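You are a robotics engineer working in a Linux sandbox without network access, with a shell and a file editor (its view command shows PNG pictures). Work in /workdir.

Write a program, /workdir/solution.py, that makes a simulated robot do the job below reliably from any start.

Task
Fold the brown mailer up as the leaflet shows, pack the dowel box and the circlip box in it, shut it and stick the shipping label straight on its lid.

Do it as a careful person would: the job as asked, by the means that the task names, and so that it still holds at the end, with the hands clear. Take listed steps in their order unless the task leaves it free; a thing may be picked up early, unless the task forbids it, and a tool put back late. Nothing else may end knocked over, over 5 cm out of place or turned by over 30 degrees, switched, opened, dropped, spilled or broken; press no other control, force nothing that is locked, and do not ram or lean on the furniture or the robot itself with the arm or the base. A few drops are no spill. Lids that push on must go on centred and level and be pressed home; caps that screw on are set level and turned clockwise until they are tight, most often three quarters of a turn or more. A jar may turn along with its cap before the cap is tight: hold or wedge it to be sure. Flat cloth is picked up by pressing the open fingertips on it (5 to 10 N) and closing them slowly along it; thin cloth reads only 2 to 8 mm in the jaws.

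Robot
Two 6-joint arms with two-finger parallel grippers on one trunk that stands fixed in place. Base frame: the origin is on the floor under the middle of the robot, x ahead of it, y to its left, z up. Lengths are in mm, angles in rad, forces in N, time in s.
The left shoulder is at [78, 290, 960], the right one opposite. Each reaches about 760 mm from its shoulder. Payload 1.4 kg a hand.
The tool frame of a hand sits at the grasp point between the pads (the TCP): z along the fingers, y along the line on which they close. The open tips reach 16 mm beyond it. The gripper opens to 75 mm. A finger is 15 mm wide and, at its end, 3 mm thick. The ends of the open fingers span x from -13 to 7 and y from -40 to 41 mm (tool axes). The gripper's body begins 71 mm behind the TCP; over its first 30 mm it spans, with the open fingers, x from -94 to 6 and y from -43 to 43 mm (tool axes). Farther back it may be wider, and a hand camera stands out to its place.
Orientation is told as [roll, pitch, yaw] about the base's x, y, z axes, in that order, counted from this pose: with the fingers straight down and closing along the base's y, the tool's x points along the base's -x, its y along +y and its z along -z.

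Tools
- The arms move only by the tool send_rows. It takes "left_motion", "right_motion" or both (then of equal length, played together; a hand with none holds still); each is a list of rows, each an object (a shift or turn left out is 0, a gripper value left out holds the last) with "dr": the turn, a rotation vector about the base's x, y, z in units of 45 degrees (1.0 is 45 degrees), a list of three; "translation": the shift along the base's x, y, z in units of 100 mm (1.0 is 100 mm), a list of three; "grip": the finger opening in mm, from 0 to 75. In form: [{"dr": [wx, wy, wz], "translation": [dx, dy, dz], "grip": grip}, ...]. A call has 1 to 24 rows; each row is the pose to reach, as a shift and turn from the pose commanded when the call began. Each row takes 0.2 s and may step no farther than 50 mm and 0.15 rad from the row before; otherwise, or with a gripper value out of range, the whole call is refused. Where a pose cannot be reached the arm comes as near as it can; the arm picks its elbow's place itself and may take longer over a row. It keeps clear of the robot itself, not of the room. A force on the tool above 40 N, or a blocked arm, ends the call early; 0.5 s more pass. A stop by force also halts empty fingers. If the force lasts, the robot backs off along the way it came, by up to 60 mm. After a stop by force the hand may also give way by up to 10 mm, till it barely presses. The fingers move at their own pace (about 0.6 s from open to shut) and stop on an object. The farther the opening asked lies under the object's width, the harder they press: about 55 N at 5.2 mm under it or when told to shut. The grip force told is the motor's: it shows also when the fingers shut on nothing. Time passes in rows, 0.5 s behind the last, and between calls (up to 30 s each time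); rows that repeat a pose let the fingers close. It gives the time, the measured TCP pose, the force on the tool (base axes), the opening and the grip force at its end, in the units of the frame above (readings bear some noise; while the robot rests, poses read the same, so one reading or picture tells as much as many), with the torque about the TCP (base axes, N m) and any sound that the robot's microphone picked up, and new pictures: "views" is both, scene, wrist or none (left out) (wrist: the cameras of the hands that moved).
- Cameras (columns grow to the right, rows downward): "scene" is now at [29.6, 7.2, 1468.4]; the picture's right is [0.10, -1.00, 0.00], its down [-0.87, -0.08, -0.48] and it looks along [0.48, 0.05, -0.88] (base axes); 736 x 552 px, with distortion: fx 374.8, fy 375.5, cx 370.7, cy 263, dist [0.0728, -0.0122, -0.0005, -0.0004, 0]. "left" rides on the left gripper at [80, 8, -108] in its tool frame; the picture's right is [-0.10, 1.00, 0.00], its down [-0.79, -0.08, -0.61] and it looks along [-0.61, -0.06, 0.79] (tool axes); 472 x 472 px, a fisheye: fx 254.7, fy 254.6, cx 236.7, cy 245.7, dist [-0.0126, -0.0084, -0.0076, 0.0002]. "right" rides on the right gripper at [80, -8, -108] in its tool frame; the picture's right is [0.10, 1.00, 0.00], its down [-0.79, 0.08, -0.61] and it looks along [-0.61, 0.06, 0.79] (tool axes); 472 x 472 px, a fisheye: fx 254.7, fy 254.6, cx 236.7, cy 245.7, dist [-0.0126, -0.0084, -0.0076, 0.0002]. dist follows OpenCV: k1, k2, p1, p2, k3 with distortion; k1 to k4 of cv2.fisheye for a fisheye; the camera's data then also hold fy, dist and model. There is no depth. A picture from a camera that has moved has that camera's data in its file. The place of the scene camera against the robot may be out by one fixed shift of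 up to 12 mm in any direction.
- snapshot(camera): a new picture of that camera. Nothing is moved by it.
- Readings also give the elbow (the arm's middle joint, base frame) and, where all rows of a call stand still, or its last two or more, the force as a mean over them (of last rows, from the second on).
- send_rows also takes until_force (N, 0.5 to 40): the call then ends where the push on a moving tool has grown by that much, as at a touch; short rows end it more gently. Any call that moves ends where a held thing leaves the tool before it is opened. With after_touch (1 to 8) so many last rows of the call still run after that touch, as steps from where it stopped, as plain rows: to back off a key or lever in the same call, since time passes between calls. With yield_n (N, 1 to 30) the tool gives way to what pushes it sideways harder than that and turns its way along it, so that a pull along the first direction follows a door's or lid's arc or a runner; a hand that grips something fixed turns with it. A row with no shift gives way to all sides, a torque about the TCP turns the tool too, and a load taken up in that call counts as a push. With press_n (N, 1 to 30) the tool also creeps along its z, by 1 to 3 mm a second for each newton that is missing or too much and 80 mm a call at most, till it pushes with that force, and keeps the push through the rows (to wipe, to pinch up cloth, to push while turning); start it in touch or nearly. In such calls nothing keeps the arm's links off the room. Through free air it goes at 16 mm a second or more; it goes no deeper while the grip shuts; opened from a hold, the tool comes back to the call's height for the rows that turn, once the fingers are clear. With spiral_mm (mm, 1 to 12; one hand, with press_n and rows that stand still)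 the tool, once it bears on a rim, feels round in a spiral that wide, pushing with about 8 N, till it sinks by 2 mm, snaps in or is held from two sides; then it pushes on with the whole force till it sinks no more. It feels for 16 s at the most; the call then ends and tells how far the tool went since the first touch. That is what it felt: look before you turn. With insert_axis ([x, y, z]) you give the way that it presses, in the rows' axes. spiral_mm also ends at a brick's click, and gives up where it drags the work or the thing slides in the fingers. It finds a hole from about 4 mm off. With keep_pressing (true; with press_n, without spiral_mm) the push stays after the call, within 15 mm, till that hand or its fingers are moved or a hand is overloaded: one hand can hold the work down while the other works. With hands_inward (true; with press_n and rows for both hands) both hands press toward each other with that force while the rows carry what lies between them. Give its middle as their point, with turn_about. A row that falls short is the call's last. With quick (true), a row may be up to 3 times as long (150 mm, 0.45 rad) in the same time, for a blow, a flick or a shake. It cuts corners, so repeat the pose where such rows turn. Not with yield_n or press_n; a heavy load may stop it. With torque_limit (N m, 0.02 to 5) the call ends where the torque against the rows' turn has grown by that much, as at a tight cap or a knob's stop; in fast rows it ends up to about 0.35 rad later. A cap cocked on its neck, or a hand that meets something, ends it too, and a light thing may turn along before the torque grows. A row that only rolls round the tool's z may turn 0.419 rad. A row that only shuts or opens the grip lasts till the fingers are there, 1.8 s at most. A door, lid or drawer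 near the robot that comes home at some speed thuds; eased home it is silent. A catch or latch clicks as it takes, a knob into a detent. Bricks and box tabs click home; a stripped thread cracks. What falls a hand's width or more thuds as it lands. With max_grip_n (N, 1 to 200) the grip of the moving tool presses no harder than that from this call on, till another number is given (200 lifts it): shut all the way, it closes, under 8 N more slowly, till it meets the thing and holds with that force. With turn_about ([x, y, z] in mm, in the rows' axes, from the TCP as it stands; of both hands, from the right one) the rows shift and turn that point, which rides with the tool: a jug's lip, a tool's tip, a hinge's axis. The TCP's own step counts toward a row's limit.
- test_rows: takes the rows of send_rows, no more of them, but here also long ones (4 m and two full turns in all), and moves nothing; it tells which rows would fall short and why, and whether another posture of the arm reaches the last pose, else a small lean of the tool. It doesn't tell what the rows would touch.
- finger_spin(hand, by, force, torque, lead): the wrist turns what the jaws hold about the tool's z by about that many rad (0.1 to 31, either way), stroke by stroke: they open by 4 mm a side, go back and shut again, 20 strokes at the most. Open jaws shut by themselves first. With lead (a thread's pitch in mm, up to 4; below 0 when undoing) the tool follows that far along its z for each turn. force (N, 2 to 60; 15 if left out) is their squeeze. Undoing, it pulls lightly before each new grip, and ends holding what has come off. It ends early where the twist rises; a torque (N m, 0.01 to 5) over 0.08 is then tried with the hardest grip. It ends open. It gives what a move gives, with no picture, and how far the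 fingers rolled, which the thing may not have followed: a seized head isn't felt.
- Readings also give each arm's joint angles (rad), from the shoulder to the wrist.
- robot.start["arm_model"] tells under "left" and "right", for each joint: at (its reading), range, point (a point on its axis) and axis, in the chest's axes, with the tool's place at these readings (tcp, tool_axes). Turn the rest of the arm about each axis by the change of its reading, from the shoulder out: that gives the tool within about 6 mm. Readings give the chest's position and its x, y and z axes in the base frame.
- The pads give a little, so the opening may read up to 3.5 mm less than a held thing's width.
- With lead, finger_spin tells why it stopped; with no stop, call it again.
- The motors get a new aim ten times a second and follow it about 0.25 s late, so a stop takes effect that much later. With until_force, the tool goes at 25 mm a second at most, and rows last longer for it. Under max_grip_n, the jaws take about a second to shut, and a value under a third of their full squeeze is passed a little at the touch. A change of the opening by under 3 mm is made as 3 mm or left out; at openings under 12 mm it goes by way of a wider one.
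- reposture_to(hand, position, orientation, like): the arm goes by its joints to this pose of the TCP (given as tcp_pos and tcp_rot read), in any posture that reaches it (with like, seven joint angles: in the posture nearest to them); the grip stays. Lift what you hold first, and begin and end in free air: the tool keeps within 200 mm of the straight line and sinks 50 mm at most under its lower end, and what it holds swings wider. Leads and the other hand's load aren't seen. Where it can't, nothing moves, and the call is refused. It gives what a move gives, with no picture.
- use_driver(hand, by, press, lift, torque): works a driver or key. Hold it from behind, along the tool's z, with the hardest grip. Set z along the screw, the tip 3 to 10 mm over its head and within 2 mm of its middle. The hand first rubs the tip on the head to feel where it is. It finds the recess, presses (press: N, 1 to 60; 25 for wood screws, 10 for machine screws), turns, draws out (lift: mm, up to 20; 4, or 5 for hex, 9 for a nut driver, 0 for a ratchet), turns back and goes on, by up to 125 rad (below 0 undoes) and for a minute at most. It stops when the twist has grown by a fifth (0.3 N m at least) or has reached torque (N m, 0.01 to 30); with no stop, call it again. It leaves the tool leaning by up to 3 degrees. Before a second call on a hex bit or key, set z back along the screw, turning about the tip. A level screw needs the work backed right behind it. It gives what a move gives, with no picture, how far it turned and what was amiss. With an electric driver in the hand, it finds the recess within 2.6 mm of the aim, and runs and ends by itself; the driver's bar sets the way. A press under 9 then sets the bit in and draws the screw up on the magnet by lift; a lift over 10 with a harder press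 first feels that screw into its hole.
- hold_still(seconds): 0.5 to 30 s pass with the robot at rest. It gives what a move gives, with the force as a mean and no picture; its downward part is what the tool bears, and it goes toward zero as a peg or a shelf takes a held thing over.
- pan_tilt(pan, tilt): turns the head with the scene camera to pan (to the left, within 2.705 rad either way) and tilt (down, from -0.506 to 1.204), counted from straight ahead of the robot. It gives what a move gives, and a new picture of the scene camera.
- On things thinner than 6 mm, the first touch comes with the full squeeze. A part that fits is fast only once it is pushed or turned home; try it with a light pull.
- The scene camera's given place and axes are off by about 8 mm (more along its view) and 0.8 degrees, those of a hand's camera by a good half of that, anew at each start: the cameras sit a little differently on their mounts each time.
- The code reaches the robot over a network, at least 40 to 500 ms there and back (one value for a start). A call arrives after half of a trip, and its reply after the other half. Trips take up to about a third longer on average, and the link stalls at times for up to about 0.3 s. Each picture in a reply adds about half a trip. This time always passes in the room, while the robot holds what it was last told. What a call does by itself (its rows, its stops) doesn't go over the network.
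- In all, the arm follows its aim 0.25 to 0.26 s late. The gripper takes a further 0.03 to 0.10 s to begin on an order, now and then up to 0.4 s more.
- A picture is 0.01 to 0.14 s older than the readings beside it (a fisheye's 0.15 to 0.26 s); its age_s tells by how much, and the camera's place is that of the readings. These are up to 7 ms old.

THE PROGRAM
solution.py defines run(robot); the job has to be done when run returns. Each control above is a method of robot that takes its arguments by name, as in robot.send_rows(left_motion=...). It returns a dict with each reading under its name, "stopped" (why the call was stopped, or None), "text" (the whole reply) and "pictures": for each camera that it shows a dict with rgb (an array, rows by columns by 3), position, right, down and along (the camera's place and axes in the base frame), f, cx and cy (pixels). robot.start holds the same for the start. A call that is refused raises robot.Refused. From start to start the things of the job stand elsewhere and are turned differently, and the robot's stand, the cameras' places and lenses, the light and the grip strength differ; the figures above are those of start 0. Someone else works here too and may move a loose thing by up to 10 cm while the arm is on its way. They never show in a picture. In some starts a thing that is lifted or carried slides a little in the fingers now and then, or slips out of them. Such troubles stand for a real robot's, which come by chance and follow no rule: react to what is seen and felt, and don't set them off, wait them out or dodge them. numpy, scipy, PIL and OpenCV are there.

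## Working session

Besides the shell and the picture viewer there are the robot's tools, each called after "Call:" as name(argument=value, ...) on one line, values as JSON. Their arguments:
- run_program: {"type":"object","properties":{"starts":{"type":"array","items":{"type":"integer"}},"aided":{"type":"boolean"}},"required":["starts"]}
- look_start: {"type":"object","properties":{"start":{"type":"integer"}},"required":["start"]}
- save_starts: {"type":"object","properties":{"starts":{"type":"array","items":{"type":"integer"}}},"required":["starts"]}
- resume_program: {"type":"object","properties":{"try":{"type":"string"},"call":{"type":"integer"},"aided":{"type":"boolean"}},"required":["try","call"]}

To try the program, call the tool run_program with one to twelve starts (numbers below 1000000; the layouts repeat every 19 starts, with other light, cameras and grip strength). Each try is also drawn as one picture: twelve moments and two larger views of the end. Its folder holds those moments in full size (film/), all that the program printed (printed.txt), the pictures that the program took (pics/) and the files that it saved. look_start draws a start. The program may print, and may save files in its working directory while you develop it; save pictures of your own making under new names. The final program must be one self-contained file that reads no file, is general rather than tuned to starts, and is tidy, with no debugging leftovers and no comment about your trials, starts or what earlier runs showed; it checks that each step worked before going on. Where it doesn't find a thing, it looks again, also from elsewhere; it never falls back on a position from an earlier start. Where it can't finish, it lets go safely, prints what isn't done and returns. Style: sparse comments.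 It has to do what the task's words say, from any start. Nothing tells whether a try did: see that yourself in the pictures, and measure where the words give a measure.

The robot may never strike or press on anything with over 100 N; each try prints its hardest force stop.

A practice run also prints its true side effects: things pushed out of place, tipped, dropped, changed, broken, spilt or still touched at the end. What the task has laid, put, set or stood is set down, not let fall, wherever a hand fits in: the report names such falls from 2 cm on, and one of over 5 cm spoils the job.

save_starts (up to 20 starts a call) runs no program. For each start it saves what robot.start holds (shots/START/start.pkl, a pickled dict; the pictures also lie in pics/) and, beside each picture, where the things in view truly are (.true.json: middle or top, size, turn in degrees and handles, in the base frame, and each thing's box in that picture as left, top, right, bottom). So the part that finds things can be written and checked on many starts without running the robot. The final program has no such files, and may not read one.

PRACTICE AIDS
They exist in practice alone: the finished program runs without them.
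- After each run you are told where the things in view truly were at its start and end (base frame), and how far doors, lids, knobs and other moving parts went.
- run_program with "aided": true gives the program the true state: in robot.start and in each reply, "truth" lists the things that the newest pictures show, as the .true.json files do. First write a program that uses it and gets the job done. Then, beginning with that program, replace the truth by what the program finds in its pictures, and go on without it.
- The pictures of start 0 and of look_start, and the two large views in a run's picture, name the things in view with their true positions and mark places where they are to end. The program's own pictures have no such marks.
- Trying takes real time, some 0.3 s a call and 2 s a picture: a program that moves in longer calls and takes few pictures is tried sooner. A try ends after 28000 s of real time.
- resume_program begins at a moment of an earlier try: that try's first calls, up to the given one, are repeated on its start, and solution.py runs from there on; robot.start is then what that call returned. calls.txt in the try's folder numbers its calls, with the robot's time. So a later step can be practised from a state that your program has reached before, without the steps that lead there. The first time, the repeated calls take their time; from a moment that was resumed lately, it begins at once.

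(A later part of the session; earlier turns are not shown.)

```bash
cd /workdir; for s in 64 68 58; do echo "=== $s"; sed -n '/== 9 /,$p' runs/106_start$s/log.txt | cut -c1-215; done
```

```text
=== 64
235 == 9 the wings t=569 real=1285
237 fold_wings/take_lid L[-62.  76. 116.] lag[-1. -4. -7.] f[ 0.  2. -0.] g67.9 M409,-9,-95 
238 fold_wings/take_lid/pinch L[-62.  76. 116.] lag[-0. -5. -6.] f[-1.  1.  0.] g2.0 M417,-9,-96 lid=-10
239 fold_wings/take_lid/hold/renew_hold L[-37.  54.  62.] lag[ -7.  -3. -16.] f[ 0.  4. 17.] g2.0 M412,-7,-95 lid=-2
240   fit card [408.  -6. -95.] share 0.93 err -4.5,1.5,0.3  [1]
242 fold_wings/fold_wing R[116.  76. 118.] lag[-1. -1. -2.] f[0. 2. 0.] g60.1 M412,-7,-95 
243 fold_wings/fold_wing R[ 51.  38. 118.] lag[ 8. -4. -4.] f[ 3. -3.  0.] g17.9 M411,-6,-95 rlw=150
244 fold_wings/fold_wing/pinch R[ 51.  53. 118.] lag[ 7. -4. -5.] f[ 3. -2.  0.] g5.5 M410,-6,-96 rlw=172
245 fold_wings/fold_wing/hold/renew_hold R[31. 54. 62.] lag[ 11. -10. -10.] f[ 3.  1. 20.] g5.1 M410,-6,-95 
246 fold_wings/release L[-165.   44.  160.] lag[-2. -2. -1.] f[ 1. -2.  0.] g60.1 M410,-6,-96 
247 fold_wings L[-200.   20.  190.] lag[-1. -2. -4.] f[-1.  1.  1.] g60.1 M410,-5,-96 
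248   fit card [406.  -5. -96.] share 0.90 err -4.3,0.1,0.4  [1]
250 fold_wings/fold_wing L[-116.   76.  128.] lag[-4. -2. -5.] f[ 0.  2. -1.] g60.1 M410,-5,-96 
251 fold_wings/fold_wing L[-51.  38. 128.] lag[-12.  -2.  -5.] f[-4. -1. -0.] g18.3 M410,-5,-96 llw=132
252 fold_wings/fold_wing/pinch L[-51.  52. 128.] lag[-13.  -3.  -4.] f[-5. -1.  0.] g3.5 M409,-6,-95 llw=172
253 fold_wings/fold_wing/hold/renew_hold L[-31.  54.  62.] lag[-15.  -5. -10.] f[-4.  0. 12.] g3.1 M408,-6,-95 
254 fold_wings/release R[165.  43. 158.] lag[ 1. -1. -5.] f[-0. -2. -1.] g60.5 M410,-8,-93 rlw=103
255   fit card [406.  -7. -94.] share 0.94 err -4.2,1.1,-0.7  [1]
255 == 10 shutting the lid t=623 real=1410
256 shut_lid/fold_tuck R[ 70.  74. 197.] lag[ 3. -1.  1.] f[ 1. -3.  0.] g68.2 M410,-8,-93 
257 shut_lid/fold_tuck R[ 15.  72. 203.] lag[ 3. -1.  0.] f[-1.  2.  0.] g68.2 M410,-8,-93 
258 shut_lid/fold_tuck R[ 15.  29. 197.] lag[  3. -30. -20.] f[-1.  4.  2.] g68.2 M410,-8,-93 tf=79
259 shut_lid/fold_tuck R[ 15.  23. 145.] lag[ 14.  -4. -24.] f[ 0. -1.  3.] g53.4 M410,-12,-90 lid=-6 tf=98
260 shut_lid R[ 15.   8. 116.] lag[ 7. 17.  6.] f[ 7. -5.  3.] g54.6 L[-31.  54.  62.] lag[-15.   6.   1.] f[-7.  6. 18.] g7.4 M408,-14,-89 z747 t4 lid=18 tf=96
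261 shut_lid L[-165.   19.  146.] lag[-3. -0. -4.] f[ 1. -2. -0.] g24.2 M383,7,-91 llw=103 lid=9 tf=100
263 shut_lid L[ 0. 79. 42.] lag[-3. -1.  1.] f[1. 2. 1.] g0.0 M384,6,-92 
264   fit card [379.   8. -92.] share 0.81 err -5.2,1.7,0.4  [1]
266 shut_lid R[  8. -25.  75.] lag[-12.  35.  38.] f[ 4. -2. 11.] g53.4 L[ 0. 59. 42.] lag[-1. -5. -7.] f[-0.  1. -0.] g0.0 M372,38,-96 lid=24
267 shut_lid R[  8. -11. 110.] lag[-11.  12.  12.] f[ 0. -0.  1.] g53.4 L[-190.   70.  110.] lag[-2. -6. -5.] f[ 0. -1. -0.] g0.0 M342,40,-92 lid=9
269 shut_lid/press/press R[  8. -31.  64.] lag[-21.  45.  29.] f[ 1.  2. 12.] g53.4 M350,48,-94 z780 t47 lid=55
270 shut_lid/press/press R[  8. -31.  72.] lag[-20.  44.  20.] f[-0.  2. 13.] g53.4 M350,48,-93 z780 t47 bw=87
271 shut_lid/release R[  8. -31.  92.] lag[-21.  27.  18.] f[1. 1. 4.] g53.4 M330,47,-92 z767 t28 lid=32
273   fit card [ 402.  -23. -117.] share 0.15 err 73.8,132.7,-1.4  [1]
273   fit card [ 340. -156. -113.] share 0.52 err 12.1,-0.0,3.4  [1]
274   fit card [ 346. -158. -120.] share 0.16 err 17.6,-2.5,-4.1  [1]
274   like 90 88 17688
274   like 72 90 20474
274   like 60 75 22334
274   like 60 10 15422
274 FAILED the lid is not shut
=== 68
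260 == 9 the wings t=636 real=1307
262 fold_wings/take_lid L[-62.  71. 118.] lag[0. 1. 0.] f[-1.  1. -1.] g67.8 M373,8,-92 
263 fold_wings/take_lid/pinch L[-62.  71. 118.] lag[ 2. -1.  2.] f[-1. -0.  0.] g2.2 M386,7,-92 lid=-4
264 fold_wings/take_lid/hold/renew_hold L[-37.  54.  62.] lag[-2.  0. -7.] f[-1.  3. 16.] g2.2 M384,8,-92 lid=0
265   fit card [387.  13. -91.] share 0.81 err 3.4,4.5,0.6  [1]
267 fold_wings/fold_wing R[116.  76. 118.] lag[-1.  0.  1.] f[-0.  2. -0.] g59.8 M383,8,-92 
268 fold_wings/fold_wing R[ 51.  38. 118.] lag[ 6. -4. -1.] f[ 2. -4.  1.] g18.6 M383,8,-92 rlw=155
269 fold_wings/fold_wing/pinch R[ 51.  52. 118.] lag[ 5. -5. -1.] f[ 3. -3.  0.] g5.8 M382,9,-92 rlw=172
270 fold_wings/fold_wing/hold/renew_hold R[31. 54. 62.] lag[10. -6. -6.] f[ 4. -2. 20.] g5.8 M382,9,-92 
271 fold_wings/release L[-165.   44.  160.] lag[ 0. -1.  0.] f[ 0. -2. -1.] g60.2 M383,9,-92 
272 fold_wings L[-200.   20.  190.] lag[ 1. -1. -1.] f[0. 3. 0.] g60.2 M383,10,-92 
273   fit card [387.  13. -92.] share 0.87 err 3.6,3.2,0.5  [1]
275 fold_wings/fold_wing L[-116.   76.  128.] lag[-2.  0. -4.] f[-1.  3. -0.] g60.2 M383,10,-93 
276 fold_wings/fold_wing L[-51.  38. 128.] lag[-7. -0. -2.] f[-3. -1.  1.] g18.2 M383,10,-93 llw=140
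277 fold_wings/fold_wing/pinch L[-51.  53. 128.] lag[-7. -2. -2.] f[-6. -0.  1.] g3.8 M382,10,-92 llw=172
278 fold_wings/fold_wing/hold/renew_hold L[-31.  54.  62.] lag[-9. -4. -7.] f[-5.  2. 14.] g3.8 M382,10,-92 
279 fold_wings/release R[165.  43. 158.] lag[-1. -1. -4.] f[ 0. -0. -0.] g59.5 M384,7,-90 rlw=97
280   fit card [389.  10. -89.] share 0.78 err 5.0,3.1,0.8  [1]
280 == 10 shutting the lid t=694 real=1431
281 shut_lid/fold_tuck R[ 70.  74. 197.] lag[ 1. -2.  1.] f[ 0. -4. -0.] g67.5 M384,7,-90 
282 shut_lid/fold_tuck R[ 15.  72. 203.] lag[ 2. -3.  1.] f[ 1. -2. -0.] g67.5 M384,7,-90 
283 shut_lid/fold_tuck R[ 15.  29. 197.] lag[  1. -10. -13.] f[-2.  6.  4.] g67.2 M384,7,-90 tf=59
284 shut_lid/fold_tuck R[ 15.  23. 145.] lag[  8.  -4. -16.] f[-1.  1.  2.] g35.5 M385,6,-90 tf=138
285 shut_lid R[ 15.   8. 116.] lag[ 9.  3. -5.] f[ 2. -1. -0.] g35.2 L[-31.  54.  62.] lag[-4. -7. -5.] f[-4. -0. 12.] g3.5 M385,3,-88 tf=128 lid=42
286 shut_lid L[-165.   19.  146.] lag[ 1. -2. -4.] f[ 1. -0. -0.] g23.7 M387,2,-88 llw=147
288 shut_lid L[-0. 79. 42.] lag[-1.  2.  4.] f[-0. -1. -1.] g0.0 M387,3,-88 
289   fit card [391.   7. -87.] share 0.90 err 4.0,3.7,0.9  [1]
290 !! stopped in row 13 (right hand): the held thing left the tool; the commanded pose is now the measured one
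291 shut_lid R[  8. -25.  75.] lag[ 4. 11.  6.] f[1. 1. 2.] g50.2 L[ 0. 59. 42.] lag[-2. -4. -3.] f[-1. -1. -1.] g0.0 M379,7,-89 tf=102 lid=72 llw=103
292 shut_lid R[  8. -11. 110.] lag[-1. -1.  1.] f[ 0. -2.  0.] g50.2 L[-190.   70.  110.] lag[ 3. -5. -4.] f[ 0. -2. -0.] g0.0 M379,7,-89 tf=89 lid=49
294 shut_lid/press/press R[  8. -31.  64.] lag[-12.  31.  26.] f[ 1. -2. 12.] g18.2 M405,20,-90 z758 t18 tf=116 lid=85
295 shut_lid/press/press R[  8. -31.  72.] lag[-11.  30.  16.] f[ 1. -2. 13.] g18.2 M405,20,-90 z757 t17 
296 shut_lid/release R[  8. -31.  92.] lag[-8.  8. 11.] f[-0.  1.  0.] g0.0 M410,19,-89 tf=103 lid=67
298   fit card [415.  22. -88.] share 0.93 err 4.7,3.4,1.2  [1]
299   fit card [415.  19. -88.] share 0.92 err 5.2,0.3,0.7  [1]
299   like 90 88 6101
299   like 72 90 6102
299   like 60 75 5680
299   like 60 10 5424
299 FAILED the lid is not shut
=== 58
268 == 9 the wings t=721 real=1407
270 fold_wings/take_lid L[-62.  75. 116.] lag[-0.  0. -3.] f[ 0.  2. -0.] g67.9 M391,-11,-93 
271 fold_wings/take_lid/pinch L[-62.  75. 116.] lag[ 2. -2.  1.] f[-0.  1. -1.] g2.0 M402,-12,-93 lid=-9
272 fold_wings/take_lid/hold/renew_hold L[-37.  54.  62.] lag[ -3.   2. -10.] f[-1.  3. 16.] g2.0 M399,-11,-93 lid=0
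273   fit card [392. -11. -94.] share 0.80 err -7.0,-0.3,-0.5  [1]
275 fold_wings/fold_wing R[116.  76. 118.] lag[ 4. -2. -2.] f[ 0.  1. -1.] g60.1 M399,-11,-93 
276 fold_wings/fold_wing R[ 51.  38. 118.] lag[10. -4. -4.] f[ 1. -1.  0.] g17.9 M398,-10,-94 rlw=150
277 fold_wings/fold_wing/pinch R[ 51.  52. 118.] lag[ 9. -4. -4.] f[ 3. -2. -0.] g5.1 M398,-10,-94 rlw=172
278 fold_wings/fold_wing/hold/renew_hold R[31. 54. 62.] lag[ 13.  -7. -10.] f[ 4.  0. 19.] g5.1 M398,-10,-93 
279 fold_wings/release L[-165.   44.  160.] lag[ 2. -5. -5.] f[-1. -1. -1.] g60.1 M398,-10,-94 
280 fold_wings L[-200.   20.  190.] lag[ 2. -2. -4.] f[ 0. -2. -1.] g60.1 M398,-9,-94 
281   fit card [391. -10. -94.] share 0.92 err -7.1,-1.0,0.1  [1]
283 fold_wings/fold_wing L[-116.   76.  128.] lag[-3. -1. -7.] f[-1.  1. -0.] g60.1 M398,-9,-94 
284 fold_wings/fold_wing L[-51.  38. 128.] lag[-6. -1. -4.] f[-2. -4.  1.] g17.9 M398,-9,-94 llw=144
285 fold_wings/fold_wing/pinch L[-51.  53. 128.] lag[-6. -3. -4.] f[-5. -2.  0.] g4.3 M397,-9,-94 llw=172
286 fold_wings/fold_wing/hold/renew_hold L[-31.  54.  62.] lag[-9. -5. -9.] f[-6.  1. 15.] g4.3 M397,-9,-94 
287 fold_wings/release R[165.  42. 158.] lag[ 3. -5. -6.] f[-1. -1. -2.] g60.1 M398,-10,-93 rlw=104
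288   fit card [390. -11. -93.] share 0.88 err -7.6,-0.3,0.2  [1]
288 == 10 shutting the lid t=783 real=1528
289 shut_lid/fold_tuck R[ 70.  74. 197.] lag[ 3. -5. -1.] f[ 1. -3. -1.] g68.2 M398,-11,-92 
290 shut_lid/fold_tuck R[ 15.  72. 203.] lag[ 7. -4. -2.] f[ 1. -2. -2.] g68.2 M398,-11,-92 
291 shut_lid/fold_tuck R[ 15.  29. 197.] lag[  9. -38. -22.] f[-0.  2.  1.] g68.2 M399,-13,-91 tf=33
292 shut_lid/fold_tuck R[ 15.  23. 145.] lag[ 14.  16. -10.] f[1. 1. 4.] g36.3 M393,-10,-95 tf=13
293 shut_lid/fold_tuck R[ 15.  63. 145.] lag[ 5. -9. -3.] f[-1. -0. -0.] g68.2 M396,-12,-92 tf=19
294 shut_lid/fold_tuck R[ 15.  72. 203.] lag[  3. -13.  -7.] f[ 1. -4. -1.] g68.2 M397,-14,-91 tf=0 lid=-3
295 shut_lid/fold_tuck R[ 15.  29. 197.] lag[  4. -40. -14.] f[-1.  2.  3.] g68.2 M398,-15,-90 tf=30
296 shut_lid/fold_tuck R[ 15.  23. 145.] lag[ 14.   6. -10.] f[2. 1. 7.] g34.7 M400,-16,-89 tf=37
297 shut_lid R[ 15.   8. 116.] lag[24.  1.  0.] f[ 6. -1.  5.] g37.4 L[-31.  54.  62.] lag[-4. -4. -8.] f[-4.  1. 10.] g3.9 M400,-15,-89 tf=-16 lid=42
298 shut_lid L[-165.   19.  146.] lag[ 0. -4. -5.] f[ 1. -1. -1.] g24.2 M401,-1,-88 tf=-2 lid=36 llw=103
300 shut_lid L[ 0. 79. 42.] lag[-2.  1.  2.] f[ 0.  2. -0.] g0.0 M401,-1,-88 
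301   fit card [394.  -1. -88.] share 0.92 err -7.4,0.4,0.4  [1]
302 shut_lid R[  7. -25.  75.] lag[7. 8. 6.] f[ 2. -0.  4.] g48.4 L[ 0. 59. 42.] lag[-0. -1. -4.] f[-0. -1. -0.] g0.0 M398,22,-90 tf=-32 lid=73
303 shut_lid R[  7. -11. 110.] lag[0. 1. 2.] f[ 2. -1.  1.] g48.4 L[-190.   70.  110.] lag[ 1. -2. -6.] f[-0. -2. -1.] g0.0 M392,25,-92 tf=-6 lid=47
305 shut_lid/press/press R[  8. -31.  64.] lag[-19.  40.  29.] f[ 2.  3. 11.] g2.0 M354,41,-88 z793 t75 tf=-0 lid=86 bw=88
306 shut_lid/press/press R[  8. -31.  72.] lag[-18.  39.  20.] f[ 1.  3. 13.] g2.0 M353,41,-88 z793 t75 
307 shut_lid/release R[  8. -31.  92.] lag[-9. 11.  4.] f[0. 2. 1.] g2.3 M316,28,-88 z798 t83 
309   fit card [ 421.   -1. -108.] share 0.04 err 93.8,135.1,3.3  [1]
309   fit card [ 373. -144. -109.] share 0.41 err 46.4,-7.9,1.9  [1]
310   fit card [ 373. -152. -112.] share 0.08 err 45.8,-16.0,-1.3  [1]
310   like 90 88 11969
310   like 72 90 13647
310   like 60 75 14993
310   like 60 10 13453
310 FAILED the lid is not shut
```

```bash
cd /workdir && for d in runs/103_* runs/106_*; do echo "$d $(grep 'fold_wings/fold_wing/hold' $d/log.txt | tail -1 | sed 's/.*lag/lag/' | cut -c1-60)"; sed -n '/== 10 /,/== 11/p' $d/log.txt | grep -v "fit card\|like\|==\|197\.\] lag\[[^]]*\] f\[[^]]*\] g68.. M[^ ]* $\|79\. 42\|release\| 72\.\] lag" | sed 's/shut_lid[a-z_/]* //; s/[RL]\[[^]]*\] lag//g; s/\. */ /g; s/  */ /g; s/ M[^ ]*//; s/^[0-9]* //; s/!! stopped.*/STOP/' | tr '\n' '|' | cut -c1-640; echo; done 2>&1 | head -80
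```

```text
runs/103_start39 lag[-12.  -4.  -9.] f[-4.  2. 14.] g3.7 M395,-6,-92 
[ 0 -6 -2 ] f[ 2 -3 -1 ] g68 3 |[ 3 -28 -18 ] f[0 1 2 ] g68 0 tf=73|[ 7 -7 -1 ] f[3 0 9 ] g36 0 z745 t4 tf=116 lid=10 bw=90|STOP|[ 7 2 -3 ] f[2 0 3 ] g36 4 [ -7 -3 -10 ] f[-3 0 10 ] g3 7 lid=43|[ 1 -4 -7 ] f[ 1 -1 -0 ] g24 5 llw=108|[ 5 -1 -5 ] f[ 0 -1 1 ] g50 0 [-1 -2 -6 ] f[-0 0 0 ] g0 0 tf=97 lid=82 llw=103|[-0 -0 -0 ] f[ 0 -0 -0 ] g50 0 [ 2 -3 -7 ] f[-1 -0 -1 ] g0 0 |[ 1 -2 -5 ] f[-1 1 4 ] g0 0 tf=88 lid=91|[ 1 -3 -0 ] f[ 1 0 14 ] g0 0 |

runs/103_start41 lag[-13.  -2.  -8.] f[-5.  1. 14.] g4.2 M419,-3,-91 
[ 2 -2 0 ] f[ 0 -2 -1 ] g67 6 |[ 2 -0 -1 ] f[-0 -1 -0 ] g67 6 |[ 2 -19 -17 ] f[0 4 3 ] g67 6 tf=68|[ 4 -2 1 ] f[1 1 8 ] g35 7 z744 t3 tf=116 lid=6|[ 5 -0 -0 ] f[ 0 -2 2 ] g35 3 [-10 -2 -8 ] f[-3 0 10 ] g3 8 lid=43|[-1 -3 -5 ] f[ 1 -0 -1 ] g24 3 llw=103|STOP|[ 6 -1 -5 ] f[-0 0 1 ] g50 5 [-2 -2 -2 ] f[-0 -0 -0 ] g0 0 tf=95 lid=84|[ 1 -0 -1 ] f[-1 -0 -0 ] g50 5 [ 2 -8 -4 ] f[-0 -0 -0 ] g0 0 |[ 4 -1 -4 ] f[-1 1 4 ] g0 0 tf=88 lid=91|[ 5 -1 2 ] f[ 0 0 12 ] g0 0 |

runs/103_start42 lag[-13.  -5.  -9.] f[-5. -0. 13.] g3.2 M375,-60,-99 
[ 4 -2 -0 ] f[ 1 -3 -1 ] g68 4 |[ 5 -9 -10 ] f[1 5 3 ] g68 0 tf=56|[ 5 -3 2 ] f[ 2 -1 9 ] g35 2 z746 t5 bw=90 lid=9 tf=116|[ 6 1 -0 ] f[ 2 -3 4 ] g35 2 [-9 -3 -9 ] f[-4 0 12 ] g3 2 lid=44|[-2 -2 -6 ] f[-0 -0 1 ] g23 6 llw=103|STOP|STOP|[ 5 1 -3 ] f[1 0 2 ] g50 4 [-2 -2 -4 ] f[0 0 1 ] g0 0 lid=82 tf=97|[ 2 -0 -0 ] f[ 1 -1 -0 ] g50 4 [-0 -4 -1 ] f[0 1 0 ] g0 0 |[ 3 -1 -4 ] f[-1 0 4 ] g0 0 lid=91 tf=88|[ 3 -1 -0 ] f[ 0 0 12 ] g0 0 |

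runs/103_start43 lag[-13.  -4. -10.] f[-5.  1. 13.] g3.6 M420,-18,-96 
[ 1 -2 4 ] f[-0 -2 -1 ] g68 6 |[ 2 -13 -13 ] f[1 3 3 ] g68 2 tf=62|[ 5 -6 -1 ] f[2 0 8 ] g38 0 z744 t3 lid=7 tf=116|[ 5 -0 -1 ] f[ 1 -1 2 ] g35 9 [-10 -3 -8 ] f[-0 2 10 ] g3 4 lid=43|[-1 -3 -6 ] f[ 1 0 -1 ] g24 3 llw=107|[ 5 -0 -4 ] f[-0 0 2 ] g50 5 [-4 -0 -2 ] f[-0 -1 0 ] g0 0 lid=82 llw=103 tf=97|[-1 -2 2 ] f[ 1 -1 -0 ] g50 4 [-1 -4 -9 ] f[1 1 0 ] g0 0 |[ 1 -2 -5 ] f[-1 -1 3 ] g0 0 lid=91 tf=88|[ 1 -2 2 ] f[ 1 -0 14 ] g0 0 |

runs/103_start44 lag[-10.  -4.  -5.] f[-5.  0. 13.] g4.2 M378,-46,-92 
[ 3 -1 -1 ] f[ 1 -4 0 ] g68 4 |[ 6 -22 -16 ] f[-0 3 3 ] g68 1 tf=70|[ 5 -3 0 ] f[ 2 1 10 ] g35 6 z744 t3 lid=8 tf=116|[ 4 1 -1 ] f[1 0 2 ] g35 6 [-7 -5 -7 ] f[-2 -0 12 ] g3 9 lid=44|[ 0 -1 -1 ] f[-0 -1 -0 ] g23 7 llw=103|STOP|[ 4 -1 -3 ] f[1 1 2 ] g49 9 [-2 1 1 ] f[-0 -1 -0 ] g0 0 riw=99 lid=82 tf=97|[ 1 -1 -1 ] f[-0 1 0 ] g49 7 [ 0 -0 -1 ] f[ 0 -1 -1 ] g0 0 |[ 1 -3 -5 ] f[ 1 -1 5 ] g0 0 lid=91 tf=88|[ 3 -3 -1 ] f[ 1 -1 13 ] g0 0 |

runs/103_start46 lag[-12.  -3.  -8.] f[-5.  1. 15.] g3.5 M384,-13,-94 
[ 3 -4 -0 ] f[ 2 -3 -1 ] g67 9 |[ 2 -3 -1 ] f[ 1 -3 -1 ] g67 9 |[ 4 -22 -15 ] f[-0 3 2 ] g67 6 tf=67|[ 7 -14 -8 ] f[ 2 -0 6 ] g49 6 lid=3 tf=116|STOP|[ 9 3 -1 ] f[ 0 -1 2 ] g35 4 [ -9 -1 -11 ] f[-3 1 10 ] g3 5 lid=44|[-1 -4 -8 ] f[ 1 1 -2 ] g24 4 llw=103|[ 2 12 6 ] f[0 1 2 ] g49 6 [-1 -1 -5 ] f[-0 1 -0 ] g0 0 fw=88 lid=72 tf=101|[ 1 -1 -1 ] f[ 1 -1 0 ] g49 6 [-0 -4 -7 ] f[ 0 -2 -0 ] g0 0 |[ 0 -4 -4 ] f[-1 0 4 ] g0 0 lid=91 tf=88|[ 1 -4 2 ] f[ 0 -0 15 ] g0 0 |

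runs/103_start48 lag[-13.  -3.  -9.] f[-4.  2. 13.] g3.8 M381,-7,-91 
[ 2 -4 1 ] f[ 1 -1 -1 ] g68 2 |[ 3 -14 -15 ] f[-1 4 3 ] g67 8 tf=60|[ 5 -8 -0 ] f[ 3 -1 9 ] g37 4 z743 t2 lid=6 tf=116|STOP|[ 6 1 -3 ] f[1 0 5 ] g35 4 [-7 -4 -9 ] f[-4 0 11 ] g3 8 lid=44|[ 2 -4 -8 ] f[ 0 -0 -1 ] g24 2 llw=103|[ 3 10 5 ] f[0 0 3 ] g50 1 [ 0 -2 -7 ] f[-0 1 0 ] g0 0 lid=72 tf=101|[ 2 1 -2 ] f[ 1 -2 0 ] g50 1 [ 1 -4 -8 ] f[-0 0 -0 ] g0 0 |[ 1 -1 -5 ] f[-1 -2 5 ] g0 0 lid=91 tf=88|[ 1 -1 -2 ] f[-1 -1 14 ] g0 0 |

runs/103_start50 lag[-12.  -3.  -9.] f[-4.  1. 14.] g3.7 M379,-60,-97 
[ 3 -2 -0 ] f[ 1 -3 -1 ] g68 3 |[ 3 -11 -13 ] f[-1 5 4 ] g68 0 tf=59|[ 5 -6 1 ] f[ 2 0 10 ] g37 7 z743 t2 lid=6 tf=116|[6 1 1 ] f[ 2 -1 5 ] g35 0 [-8 -2 -9 ] f[-4 -1 10 ] g3 7 lid=44|[ 2 -4 -4 ] f[ 1 -1 0 ] g24 1 llw=103|STOP|[ 4 12 6 ] f[0 1 2 ] g49 6 [-2 -2 -1 ] f[-0 0 0 ] g0 0 fw=88 lid=72 tf=102|[1 1 1 ] f[ 1 -0 -0 ] g49 6 [-0 -5 -5 ] f[-0 2 -0 ] g0 0 |[ 4 -2 -4 ] f[1 0 7 ] g0 0 lid=91 tf=88|[ 5 -2 -6 ] f[-0 -0 9 ] g0 0 |

runs/103_start52 lag[-12.  -3.  -6.] f[-3.  2. 13.] g3.6 M388,6,-91 
[ 2 -4 -2 ] f[ 1 -3 -1 ] g67 6 |[ 3 -4 -1 ] f[ 1 -2 0 ] g67 6 |[ 2 -16 -15 ] f[-1 5 3 ] g67 3 tf=59|[ 5 -9 -1 ] f[ 1 -0 9 ] g37 4 z743 t1 lid=6 tf=116|STOP|[ 5 2 -1 ] f[ 2 -4 2 ] g35 3 [-7 -3 -8 ] f[-4 -1 12 ] g3 8 lid=44|[ 1 -3 -8 ] f[ 1 -1 0 ] g24 3 llw=103|[ 5 2 -2 ] f[1 1 1 ] g50 2 [-2 -2 -7 ] f[-0 -0 0 ] g0 0 lid=80 tf=98|[ 1 1 -1 ] f[ 0 -1 -1 ] g50 0 [ 0 -4 -8 ] f[-0 -0 -0 ] g0 0 |[ 2 1 -5 ] f[ 1 -1 5 ] g0 0 lid=91 tf=88|[ 2 -0 -3 ] f[ 0 0 11 ] g0 0 |

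runs/103_start53 lag[-11.  -5.  -8.] f[-5. -0. 14.] g4.1 M378,-13,-93 
[ 1 -1 1 ] f[ 2 -3 -2 ] g68 5 |[ 4 -22 -16 ] f[-1 4 2 ] g68 2 tf=73|[ 4 -3 2 ] f[-0 0 10 ] g34 9 z745 t3 lid=7 tf=116|[4 1 1 ] f[ 1 -2 2 ] g35 6 [-7 -4 -8 ] f[-3 1 10 ] g4 1 lid=43|[ 0 -1 -4 ] f[ 1 -1 -0 ] g23 9 llw=103|[ 2 11 7 ] f[0 1 4 ] g50 3 [-2 -0 -2 ] f[-0 1 -1 ] g0 0 lid=72 tf=102|[ 1 -2 -0 ] f[ 1 -1 1 ] g50 1 [ 1 -2 -2 ] f[-0 3 0 ] g0 0 |[ 1 -4 -4 ] f[1 0 5 ] g0 0 lid=91 tf=88|[ 2 -4 -0 ] f[ 1 -1 14 ] g0 0 |

runs/103_start54 lag[-13.  -2.  -7.] f[-5. -0. 13.] g3.6 M381,-6,-96 
[ 6 -2 -1 ] f[-1 2 0 ] g68 5 |[ 6 -17 -14 ] f[-1 4 3 ] g68 2 tf=65|[ 6 -3 2 ] f[ 1 -0 8 ] g34 8 z745 t4 lid=9 tf=116|[ 5 0 -1 ] f[ 1 -2 3 ] g36 2 [-10 -1 -9 ] f[-3 -0 12 ] g3 5 lid=44|[-2 -2 -5 ] f[0 0 0 ] g24 2 llw=103|[2 5 4 ] f[1 0 2 ] g49 7 [-3 -1 -3 ] f[-0 0 0 ] g0 0 lid=75 tf=101|[ 2 -2 -0 ] f[ 1 -0 0 ] g49 6 [-0 -2 -6 ] f[-0 2 -1 ] g0 0 |[ 3 -3 -4 ] f[-1 -0 4 ] g0 0 lid=91 tf=88|[ 3 -3 3 ] f[ 2 -1 14 ] g0 0 |

runs/103_start55 lag[-17.  -2. -10.] f[-4. -1. 13.] g3.1 M379,-75,-102 
[ 4 -1 -1 ] f[ 0 -2 -1 ] g68 3 |[ 2 -10 -10 ] f[-1 4 4 ] g67 8 tf=56|[ 5 -5 0 ] f[3 1 9 ] g36 4 z745 t3 bw=90 lid=9 tf=116|[ 4 -0 1 ] f[ 1 -1 2 ] g35 6 [-12 -1 -8 ] f[-4 0 10 ] g3 1 lid=44 tf=113|[-2 -2 -6 ] f[ 1 0 -0 ] g24 1 llw=103|STOP|[2 7 4 ] f[0 1 3 ] g49 8 [-3 -1 -2 ] f[ 0 -0 0 ] g0 0 lid=75 tf=100|[ 2 1 -0 ] f[-1 1 -1 ] g50 1 [ 1 -4 -3 ] f[0 2 0 ] g0 0 |[ 4 -4 -4 ] f[-1 1 3 ] g0 0 lid=91 tf=88|[ 4 -5 2 ] f[ 2 -1 16 ] g0 0 |

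runs/106_start57 lag[-12.  -1.  -7.] f[-5.  0. 14.] g3.9 M379,9,-92 
[ 3 -2 -0 ] f[ 0 -2 -1 ] g68 1 |[ 5 -10 -13 ] f[-0 4 4 ] g67 8 tf=57|[ 7 -4 -2 ] f[3 1 9 ] g37 4 z744 t3 lid=8 tf=116|[ 6 1 -1 ] f[ 1 -1 2 ] g35 4 [-9 -1 -8 ] f[-2 1 10 ] g3 8 lid=45 tf=113|[ 0 -2 -4 ] f[ 0 -0 0 ] g23 8 llw=103|[ 4 10 5 ] f[ 2 -1 5 ] g50 1 [-2 -1 -3 ] f[-0 1 -1 ] g0 0 fw=88 lid=72 tf=102|[ 3 -2 -2 ] f[-1 -1 -0 ] g49 9 [ 1 -3 -5 ] f[ 0 0 -1 ] g0 0 |[ 3 -2 -5 ] f[-1 0 6 ] g0 0 lid=91 tf=88|[ 4 -2 -5 ] f[-0 -1 12 ] g0 0 |

runs/106_start58 lag[-9. -5. -9.] f[-6.  1. 15.] g4.3 M397,-9,-94 
[ 7 -4 -2 ] f[ 1 -2 -2 ] g68 2 |[ 9 -38 -22 ] f[-0 2 1 ] g68 2 tf=33|[ 14 16 -10 ] f[1 1 4 ] g36 3 tf=13|[ 5 -9 -3 ] f[-1 -0 -0 ] g68 2 tf=19|[ 3 -13 -7 ] f[ 1 -4 -1 ] g68 2 tf=0 lid=-3|[ 4 -40 -14 ] f[-1 2 3 ] g68 2 tf=30|[ 14 6 -10 ] f[2 1 7 ] g34 7 tf=37|[24 1 0 ] f[ 6 -1 5 ] g37 4 [-4 -4 -8 ] f[-4 1 10 ] g3 9 tf=-16 lid=42|[ 0 -4 -5 ] f[ 1 -1 -1 ] g24 2 tf=-2 lid=36 llw=103|[7 8 6 ] f[ 2 -0 4 ] g48 4 [-0 -1 -4 ] f[-0 -1 -0 ] g0 0 tf=-32 lid=73|[0 1 2 ] f[ 2 -1 1 ] g48 4 [ 1 -2 -6 ] f[-0 -2 -1 ] g0 0 tf=-6 lid=47|[-19 40 29 ] f[ 2 3 11 ] g2 0 z793 t75 tf=-0 lid=86 bw=88|FAILED the lid is not shut|

runs/106_start59 lag[-13.  -3.  -8.] f[-4.  1. 14.] g3.5 M387,-2,-96 
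[ 1 -2 2 ] f[-1 1 1 ] g68 5 |[ 3 -16 -14 ] f[-1 4 2 ] g68 0 tf=63|[ 6 -5 -4 ] f[1 2 7 ] g38 4 z749 t8 lid=15 bw=90 tf=116|[ 7 -0 -1 ] f[-0 -0 1 ] g35 6 [-8 -3 -8 ] f[-2 -1 12 ] g3 4 lid=45|[ 0 -2 -5 ] f[ 1 -1 -0 ] g24 4 llw=103|[ 3 10 6 ] f[-0 0 3 ] g49 8 [-3 -2 -4 ] f[-1 1 0 ] g0 0 fw=88 lid=72 tf=102|[ 2 -1 0 ] f[ 0 -1 -0 ] g49 8 [ 1 -4 -7 ] f[-0 2 -0 ] g0 0 |[ 3 -5 -5 ] f[ 0 -0 4 ] g0 0 lid=91 tf=88|[ 4 -5 1 ] f[ 1 -1 15 ] g0 0 |

runs/106_start60 lag[-8. -4. -8.] f[-4.  1. 14.] g4.4 M408,3,-89 
[ 5 -3 -0 ] f[ 1 -3 -0 ] g67 7 |[ 2 -3 1 ] f[-0 1 1 ] g67 7 |[ 6 -26 -18 ] f[-1 5 2 ] g67 7 tf=74|[ 8 -6 -1 ] f[ 2 -0 9 ] g35 5 z744 t3 tf=116 lid=9|STOP|[ 7 0 -1 ] f[ 2 -1 4 ] g36 3 [-5 -4 -9 ] f[-3 1 10 ] g4 4 lid=43|[ 1 -3 -5 ] f[ 1 -0 -1 ] g24 4 llw=108|STOP|STOP|[ 7 -2 -6 ] f[1 1 1 ] g50 0 [-1 0 -1 ] f[ 0 1 -0 ] g0 0 tf=94 lid=85 llw=103|[2 0 1 ] f[ 0 -2 -0 ] g49 6 [ 0 -4 -3 ] f[-0 1 0 ] g0 0 |[ 3 0 -5 ] f[-1 1 4 ] g0 0 tf=88 lid=91|[ 3 -0 2 ] f[ 1 1 14 ] g0 0 |

runs/106_start61 lag[-13.  -4.  -9.] f[-5.  1. 13.] g3.5 M375,-59,-99 
[ 2 -3 -1 ] f[ 0 -2 -1 ] g67 8 |[ 3 -3 -1 ] f[ 0 -1 0 ] g67 8 |[ 5 -18 -11 ] f[-1 5 3 ] g67 5 tf=60|[ 6 -7 -0 ] f[3 0 9 ] g37 0 z745 t4 bw=90 lid=10 tf=116|STOP|[ 7 3 -2 ] f[ 2 -2 3 ] g35 5 [-9 -1 -9 ] f[-4 -2 13 ] g3 4 lid=45|[-0 -2 -9 ] f[ 0 -1 -0 ] g24 1 llw=107|[ 5 -1 -6 ] f[2 0 2 ] g50 2 [-3 1 -7 ] f[0 1 0 ] g0 0 lid=84 tf=95|[ 1 0 -0 ] f[ 1 -2 0 ] g50 0 [-1 -1 -8 ] f[-0 -1 -0 ] g0 0 |[ 1 -0 -4 ] f[-0 1 6 ] g0 0 lid=91 tf=88|[ 2 0 -4 ] f[ 0 0 11 ] g0 0 |

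runs/106_start64 lag[-15.  -5. -10.] f[-4.  0. 12.] g3.1 M408,-6,-95 
[ 3 -1 0 ] f[-1 2 0 ] g68 2 |[ 3 -30 -20 ] f[-1 4 2 ] g68 2 tf=79|[ 14 -4 -24 ] f[ 0 -1 3 ] g53 4 lid=-6 tf=98|[ 7 17 6 ] f[ 7 -5 3 ] g54 6 [-15 6 1 ] f[-7 6 18 ] g7 4 z747 t4 lid=18 tf=96|[-3 -0 -4 ] f[ 1 -2 -0 ] g24 2 llw=103 lid=9 tf=100|[-12 35 38 ] f[ 4 -2 11 ] g53 4 [-1 -5 -7 ] f[-0 1 -0 ] g0 0 lid=24|[-11 12 12 ] f[ 0 -0 1 ] g53 4 [-2 -6 -5 ] f[ 0 -1 -0 ] g0 0 lid=9|[-21 45 29 ] f[ 1 2 12 ] g53 4 z780 t47 lid=55|FAILED the lid is not shut|

runs/106_start66 lag[-15.  -3.  -7.] f[-5.  1. 14.] g3.6 M374,0,-96 
[ 3 0 -1 ] f[-0 0 1 ] g68 2 |[ 3 -23 -18 ] f[-1 3 2 ] g68 0 tf=75|[ 6 0 -2 ] f[0 0 7 ] g36 4 z755 t15 lid=23 tf=116|STOP|[4 3 1 ] f[-0 -0 3 ] g34 9 [-10 1 -8 ] f[-5 -1 11 ] g3 4 lid=44|[-1 -2 -4 ] f[ 2 -1 0 ] g24 4 llw=103|[ 3 2 -2 ] f[1 1 2 ] g50 5 [-1 -2 -5 ] f[-0 -1 -0 ] g0 0 lid=82 tf=97|[ 0 -0 -1 ] f[ 1 -1 0 ] g50 2 [-0 -5 -6 ] f[-0 -1 -0 ] g0 0 |[-1 -1 -3 ] f[-0 -0 5 ] g0 0 lid=91 tf=88|[ 0 -1 1 ] f[ 1 -1 14 ] g0 0 |

runs/106_start68 lag[-9. -4. -7.] f[-5.  2. 14.] g3.8 M382,10,-92 
[ 1 -2 1 ] f[ 0 -4 -0 ] g67 5 |[ 2 -3 1 ] f[ 1 -2 -0 ] g67 5 |[ 1 -10 -13 ] f[-2 6 4 ] g67 2 tf=59|[ 8 -4 -16 ] f[-1 1 2 ] g35 5 tf=138|[ 9 3 -5 ] f[ 2 -1 -0 ] g35 2 [-4 -7 -5 ] f[-4 -0 12 ] g3 5 tf=128 lid=42|[ 1 -2 -4 ] f[ 1 -0 -0 ] g23 7 llw=147|STOP|[ 4 11 6 ] f[1 1 2 ] g50 2 [-2 -4 -3 ] f[-1 -1 -1 ] g0 0 tf=102 lid=72 llw=103|[-1 -1 1 ] f[ 0 -2 0 ] g50 2 [ 3 -5 -4 ] f[ 0 -2 -0 ] g0 0 tf=89 lid=49|[-12 31 26 ] f[ 1 -2 12 ] g18 2 z758 t18 tf=116 lid=85|FAILED the lid is not shut|

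runs/106_start70 lag[-9. -4. -9.] f[-5.  3. 13.] g4.2 M381,16,-90 
[ 3 -5 -2 ] f[ 1 -3 -0 ] g67 8 |[ 3 -4 -2 ] f[ 1 -3 -2 ] g67 8 |[ 4 -11 -14 ] f[-2 5 3 ] g67 5 tf=56|[ 8 -8 -2 ] f[ 3 -1 10 ] g38 2 lid=5 tf=116|[ 8 -3 -3 ] f[ 1 -1 2 ] g36 9 [ -6 -5 -10 ] f[-3 1 11 ] g4 2 lid=46 tf=110|[ 0 -5 -6 ] f[-0 -0 1 ] g24 1 llw=103 tf=104|[4 7 3 ] f[-1 2 4 ] g50 2 [-1 -2 -4 ] f[ 2 0 -0 ] g0 0 lid=73|[ 1 -2 -1 ] f[ 0 -1 0 ] g50 2 [ 1 -6 -6 ] f[-0 1 -0 ] g0 0 |[ 3 -5 -5 ] f[-1 0 4 ] g0 0 lid=91 tf=88|[ 2 -5 1 ] f[ 0 -1 16 ] g0 0 |

runs/106_start72 

runs/106_start74 lag[-12.  -3.  -7.] f[-5. -1. 13.] g3.7 M376,-73,-102 
[ 1 -3 0 ] f[0 1 1 ] g67 9 |[ 3 -2 0 ] f[-0 -2 -0 ] g67 9 |[ 5 -27 -14 ] f[-0 4 2 ] g67 6 tf=72|[ 6 -8 2 ] f[1 2 9 ] g36 0 lid=5 tf=116|[5 1 0 ] f[ 1 -1 2 ] g36 6 [-7 -4 -7 ] f[-4 -1 11 ] g3 7 lid=44|[ 2 -2 -2 ] f[ 0 -1 -0 ] g23 6 llw=103|[0 5 4 ] f[0 2 2 ] g50 2 [-2 -0 -3 ] f[0 2 0 ] g0 0 lid=75 tf=101|[ 1 -0 -0 ] f[ 1 -1 0 ] g49 9 [ 1 -2 -5 ] f[-0 -1 -0 ] g0 0 |[ 2 -3 -4 ] f[-0 -1 4 ] g0 0 lid=91 tf=88|[ 1 -4 2 ] f[ 1 1 14 ] g0 0 |

runs/106_start75 lag[-8. -5. -9.] f[-4.  1. 12.] g4.5 M398,16,-92 
[ 4 -1 -3 ] f[ 1 -3 -1 ] g67 5 |[ 4 -3 -3 ] f[ 2 -3 -1 ] g67 5 |[ 5 -13 -16 ] f[-1 5 3 ] g67 5 tf=62|[ 7 -10 -2 ] f[ 2 -0 8 ] g38 5 z743 t1 lid=6 tf=116|[ 6 -3 -2 ] f[ 2 -2 3 ] g35 3 [-3 -5 -8 ] f[-1 1 10 ] g4 2 lid=44|[ 2 -2 -4 ] f[ 0 -1 0 ] g23 8 llw=103|[4 8 3 ] f[-0 1 2 ] g49 7 [ 0 -2 -4 ] f[ 0 0 -0 ] g0 0 lid=73 tf=101|[ 3 -2 -2 ] f[ 1 -1 -0 ] g49 7 [ 2 -4 -7 ] f[-0 -1 -1 ] g0 0 |[ 3 -5 -6 ] f[-1 1 6 ] g0 0 lid=92 tf=88|[ 3 -5 -5 ] f[-0 -1 12 ] g0 0 |
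```

```bash
cd /workdir; cat src/c_mailer.py
```

```text
# ---------------------------------------------------------------- the mailer

def both_halves(half):
    return half + [(-x, y) for x, y in half[::-1] if x]


def cut_out():
    """Panels of the blank: name -> parent, point on the crease, its axis, outline."""
    panels = {
        'floor': (None, (0, 0), (1, 0), both_halves([(88, -54), (88, 54)])),
        'front': ('floor', (0, -54), (-1, 0),
                  both_halves([(0, -104.5), (7, -107.5), (10, -114.5), (85, -114.5), (85, -54)])),
        'back': ('floor', (0, 54), (1, 0), both_halves([(85, 54), (85, 115)])),
        'lid': ('back', (0, 115), (1, 0), both_halves([(78, 115), (78, 219.5)])),
        'tuck': ('lid', (0, 219.5), (1, 0), both_halves([(74, 219.5), (74, 255), (68.5, 267.5), (56, 273)])),
    }
    ear = [(85, 57.5), (131, 57.5), (135, 61.5), (135, 98), (110, 112.5), (85, 113.5)]
    inner = [(156, 51), (215.5, 48.5), (215.5, 38), (218.5, 37), (218.5, 20), (215.5, 19)]
    flaps = {
        'outer': ('floor', [(88, -55.5), (149.5, -55.5), (149.5, 55.5), (88, 55.5)]),
        'top': ('outer', [(149.5, -51), (156, -51), (156, 51), (149.5, 51)]),
        'inner': ('top', inner + [(x, -y) for x, y in inner[::-1]]),
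        'front ear': ('front', [(x, -y) for x, y in ear]),
        'back ear': ('back', ear),
        'wing': ('lid', [(78, 117.5), (90, 120.5), (100, 127), (115, 143), (129.5, 163), (129.5, 195), (78, 214)]),
    }
    for side, (name, (parent, outline)) in product(SIDES, flaps.items()):
        panels[name, side] = (parent if parent in panels else (parent, side), (outline[0][0] * side, 0),
                              (0, -side), [(x * side, y) for x, y in outline])
    return panels


PANELS = cut_out()
CARD = 3.0
RIMS = {name: along_outline([(x, y, 0) for x, y in panel[3]], 4) for name, panel in PANELS.items()}


class Mailer:
    """Where the mailer lies and how far each crease is folded."""

    ink = 'card'

    def __init__(self, place, folds=()):
        self.place = vec(*place)
        self.folds = {**dict.fromkeys(PANELS, 0.0), **dict(folds)}

    @property
    def frame(self):
        return planar(self.place)

    def changed(self, folds=(), by=(0, 0, 0)):
        return Mailer(self.place + by, {**self.folds, **dict(folds)})

    def outlines(self, layers=2):
        """Outline of each panel in the room, at so many depths in the card."""
        frames, outlines = {None: self.frame}, []
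        for name, (parent, point, axis, _) in PANELS.items():
            R, p = rotation(vec(*axis, 0) * np.radians(self.folds[name])), vec(*point, CARD / 2)
            frames[name] = frames[parent] @ frame(R, p - R @ p)
            outlines += [apply(frames[name], RIMS[name] + UP * depth) for depth in np.linspace(0, CARD, layers)]
        return outlines
```

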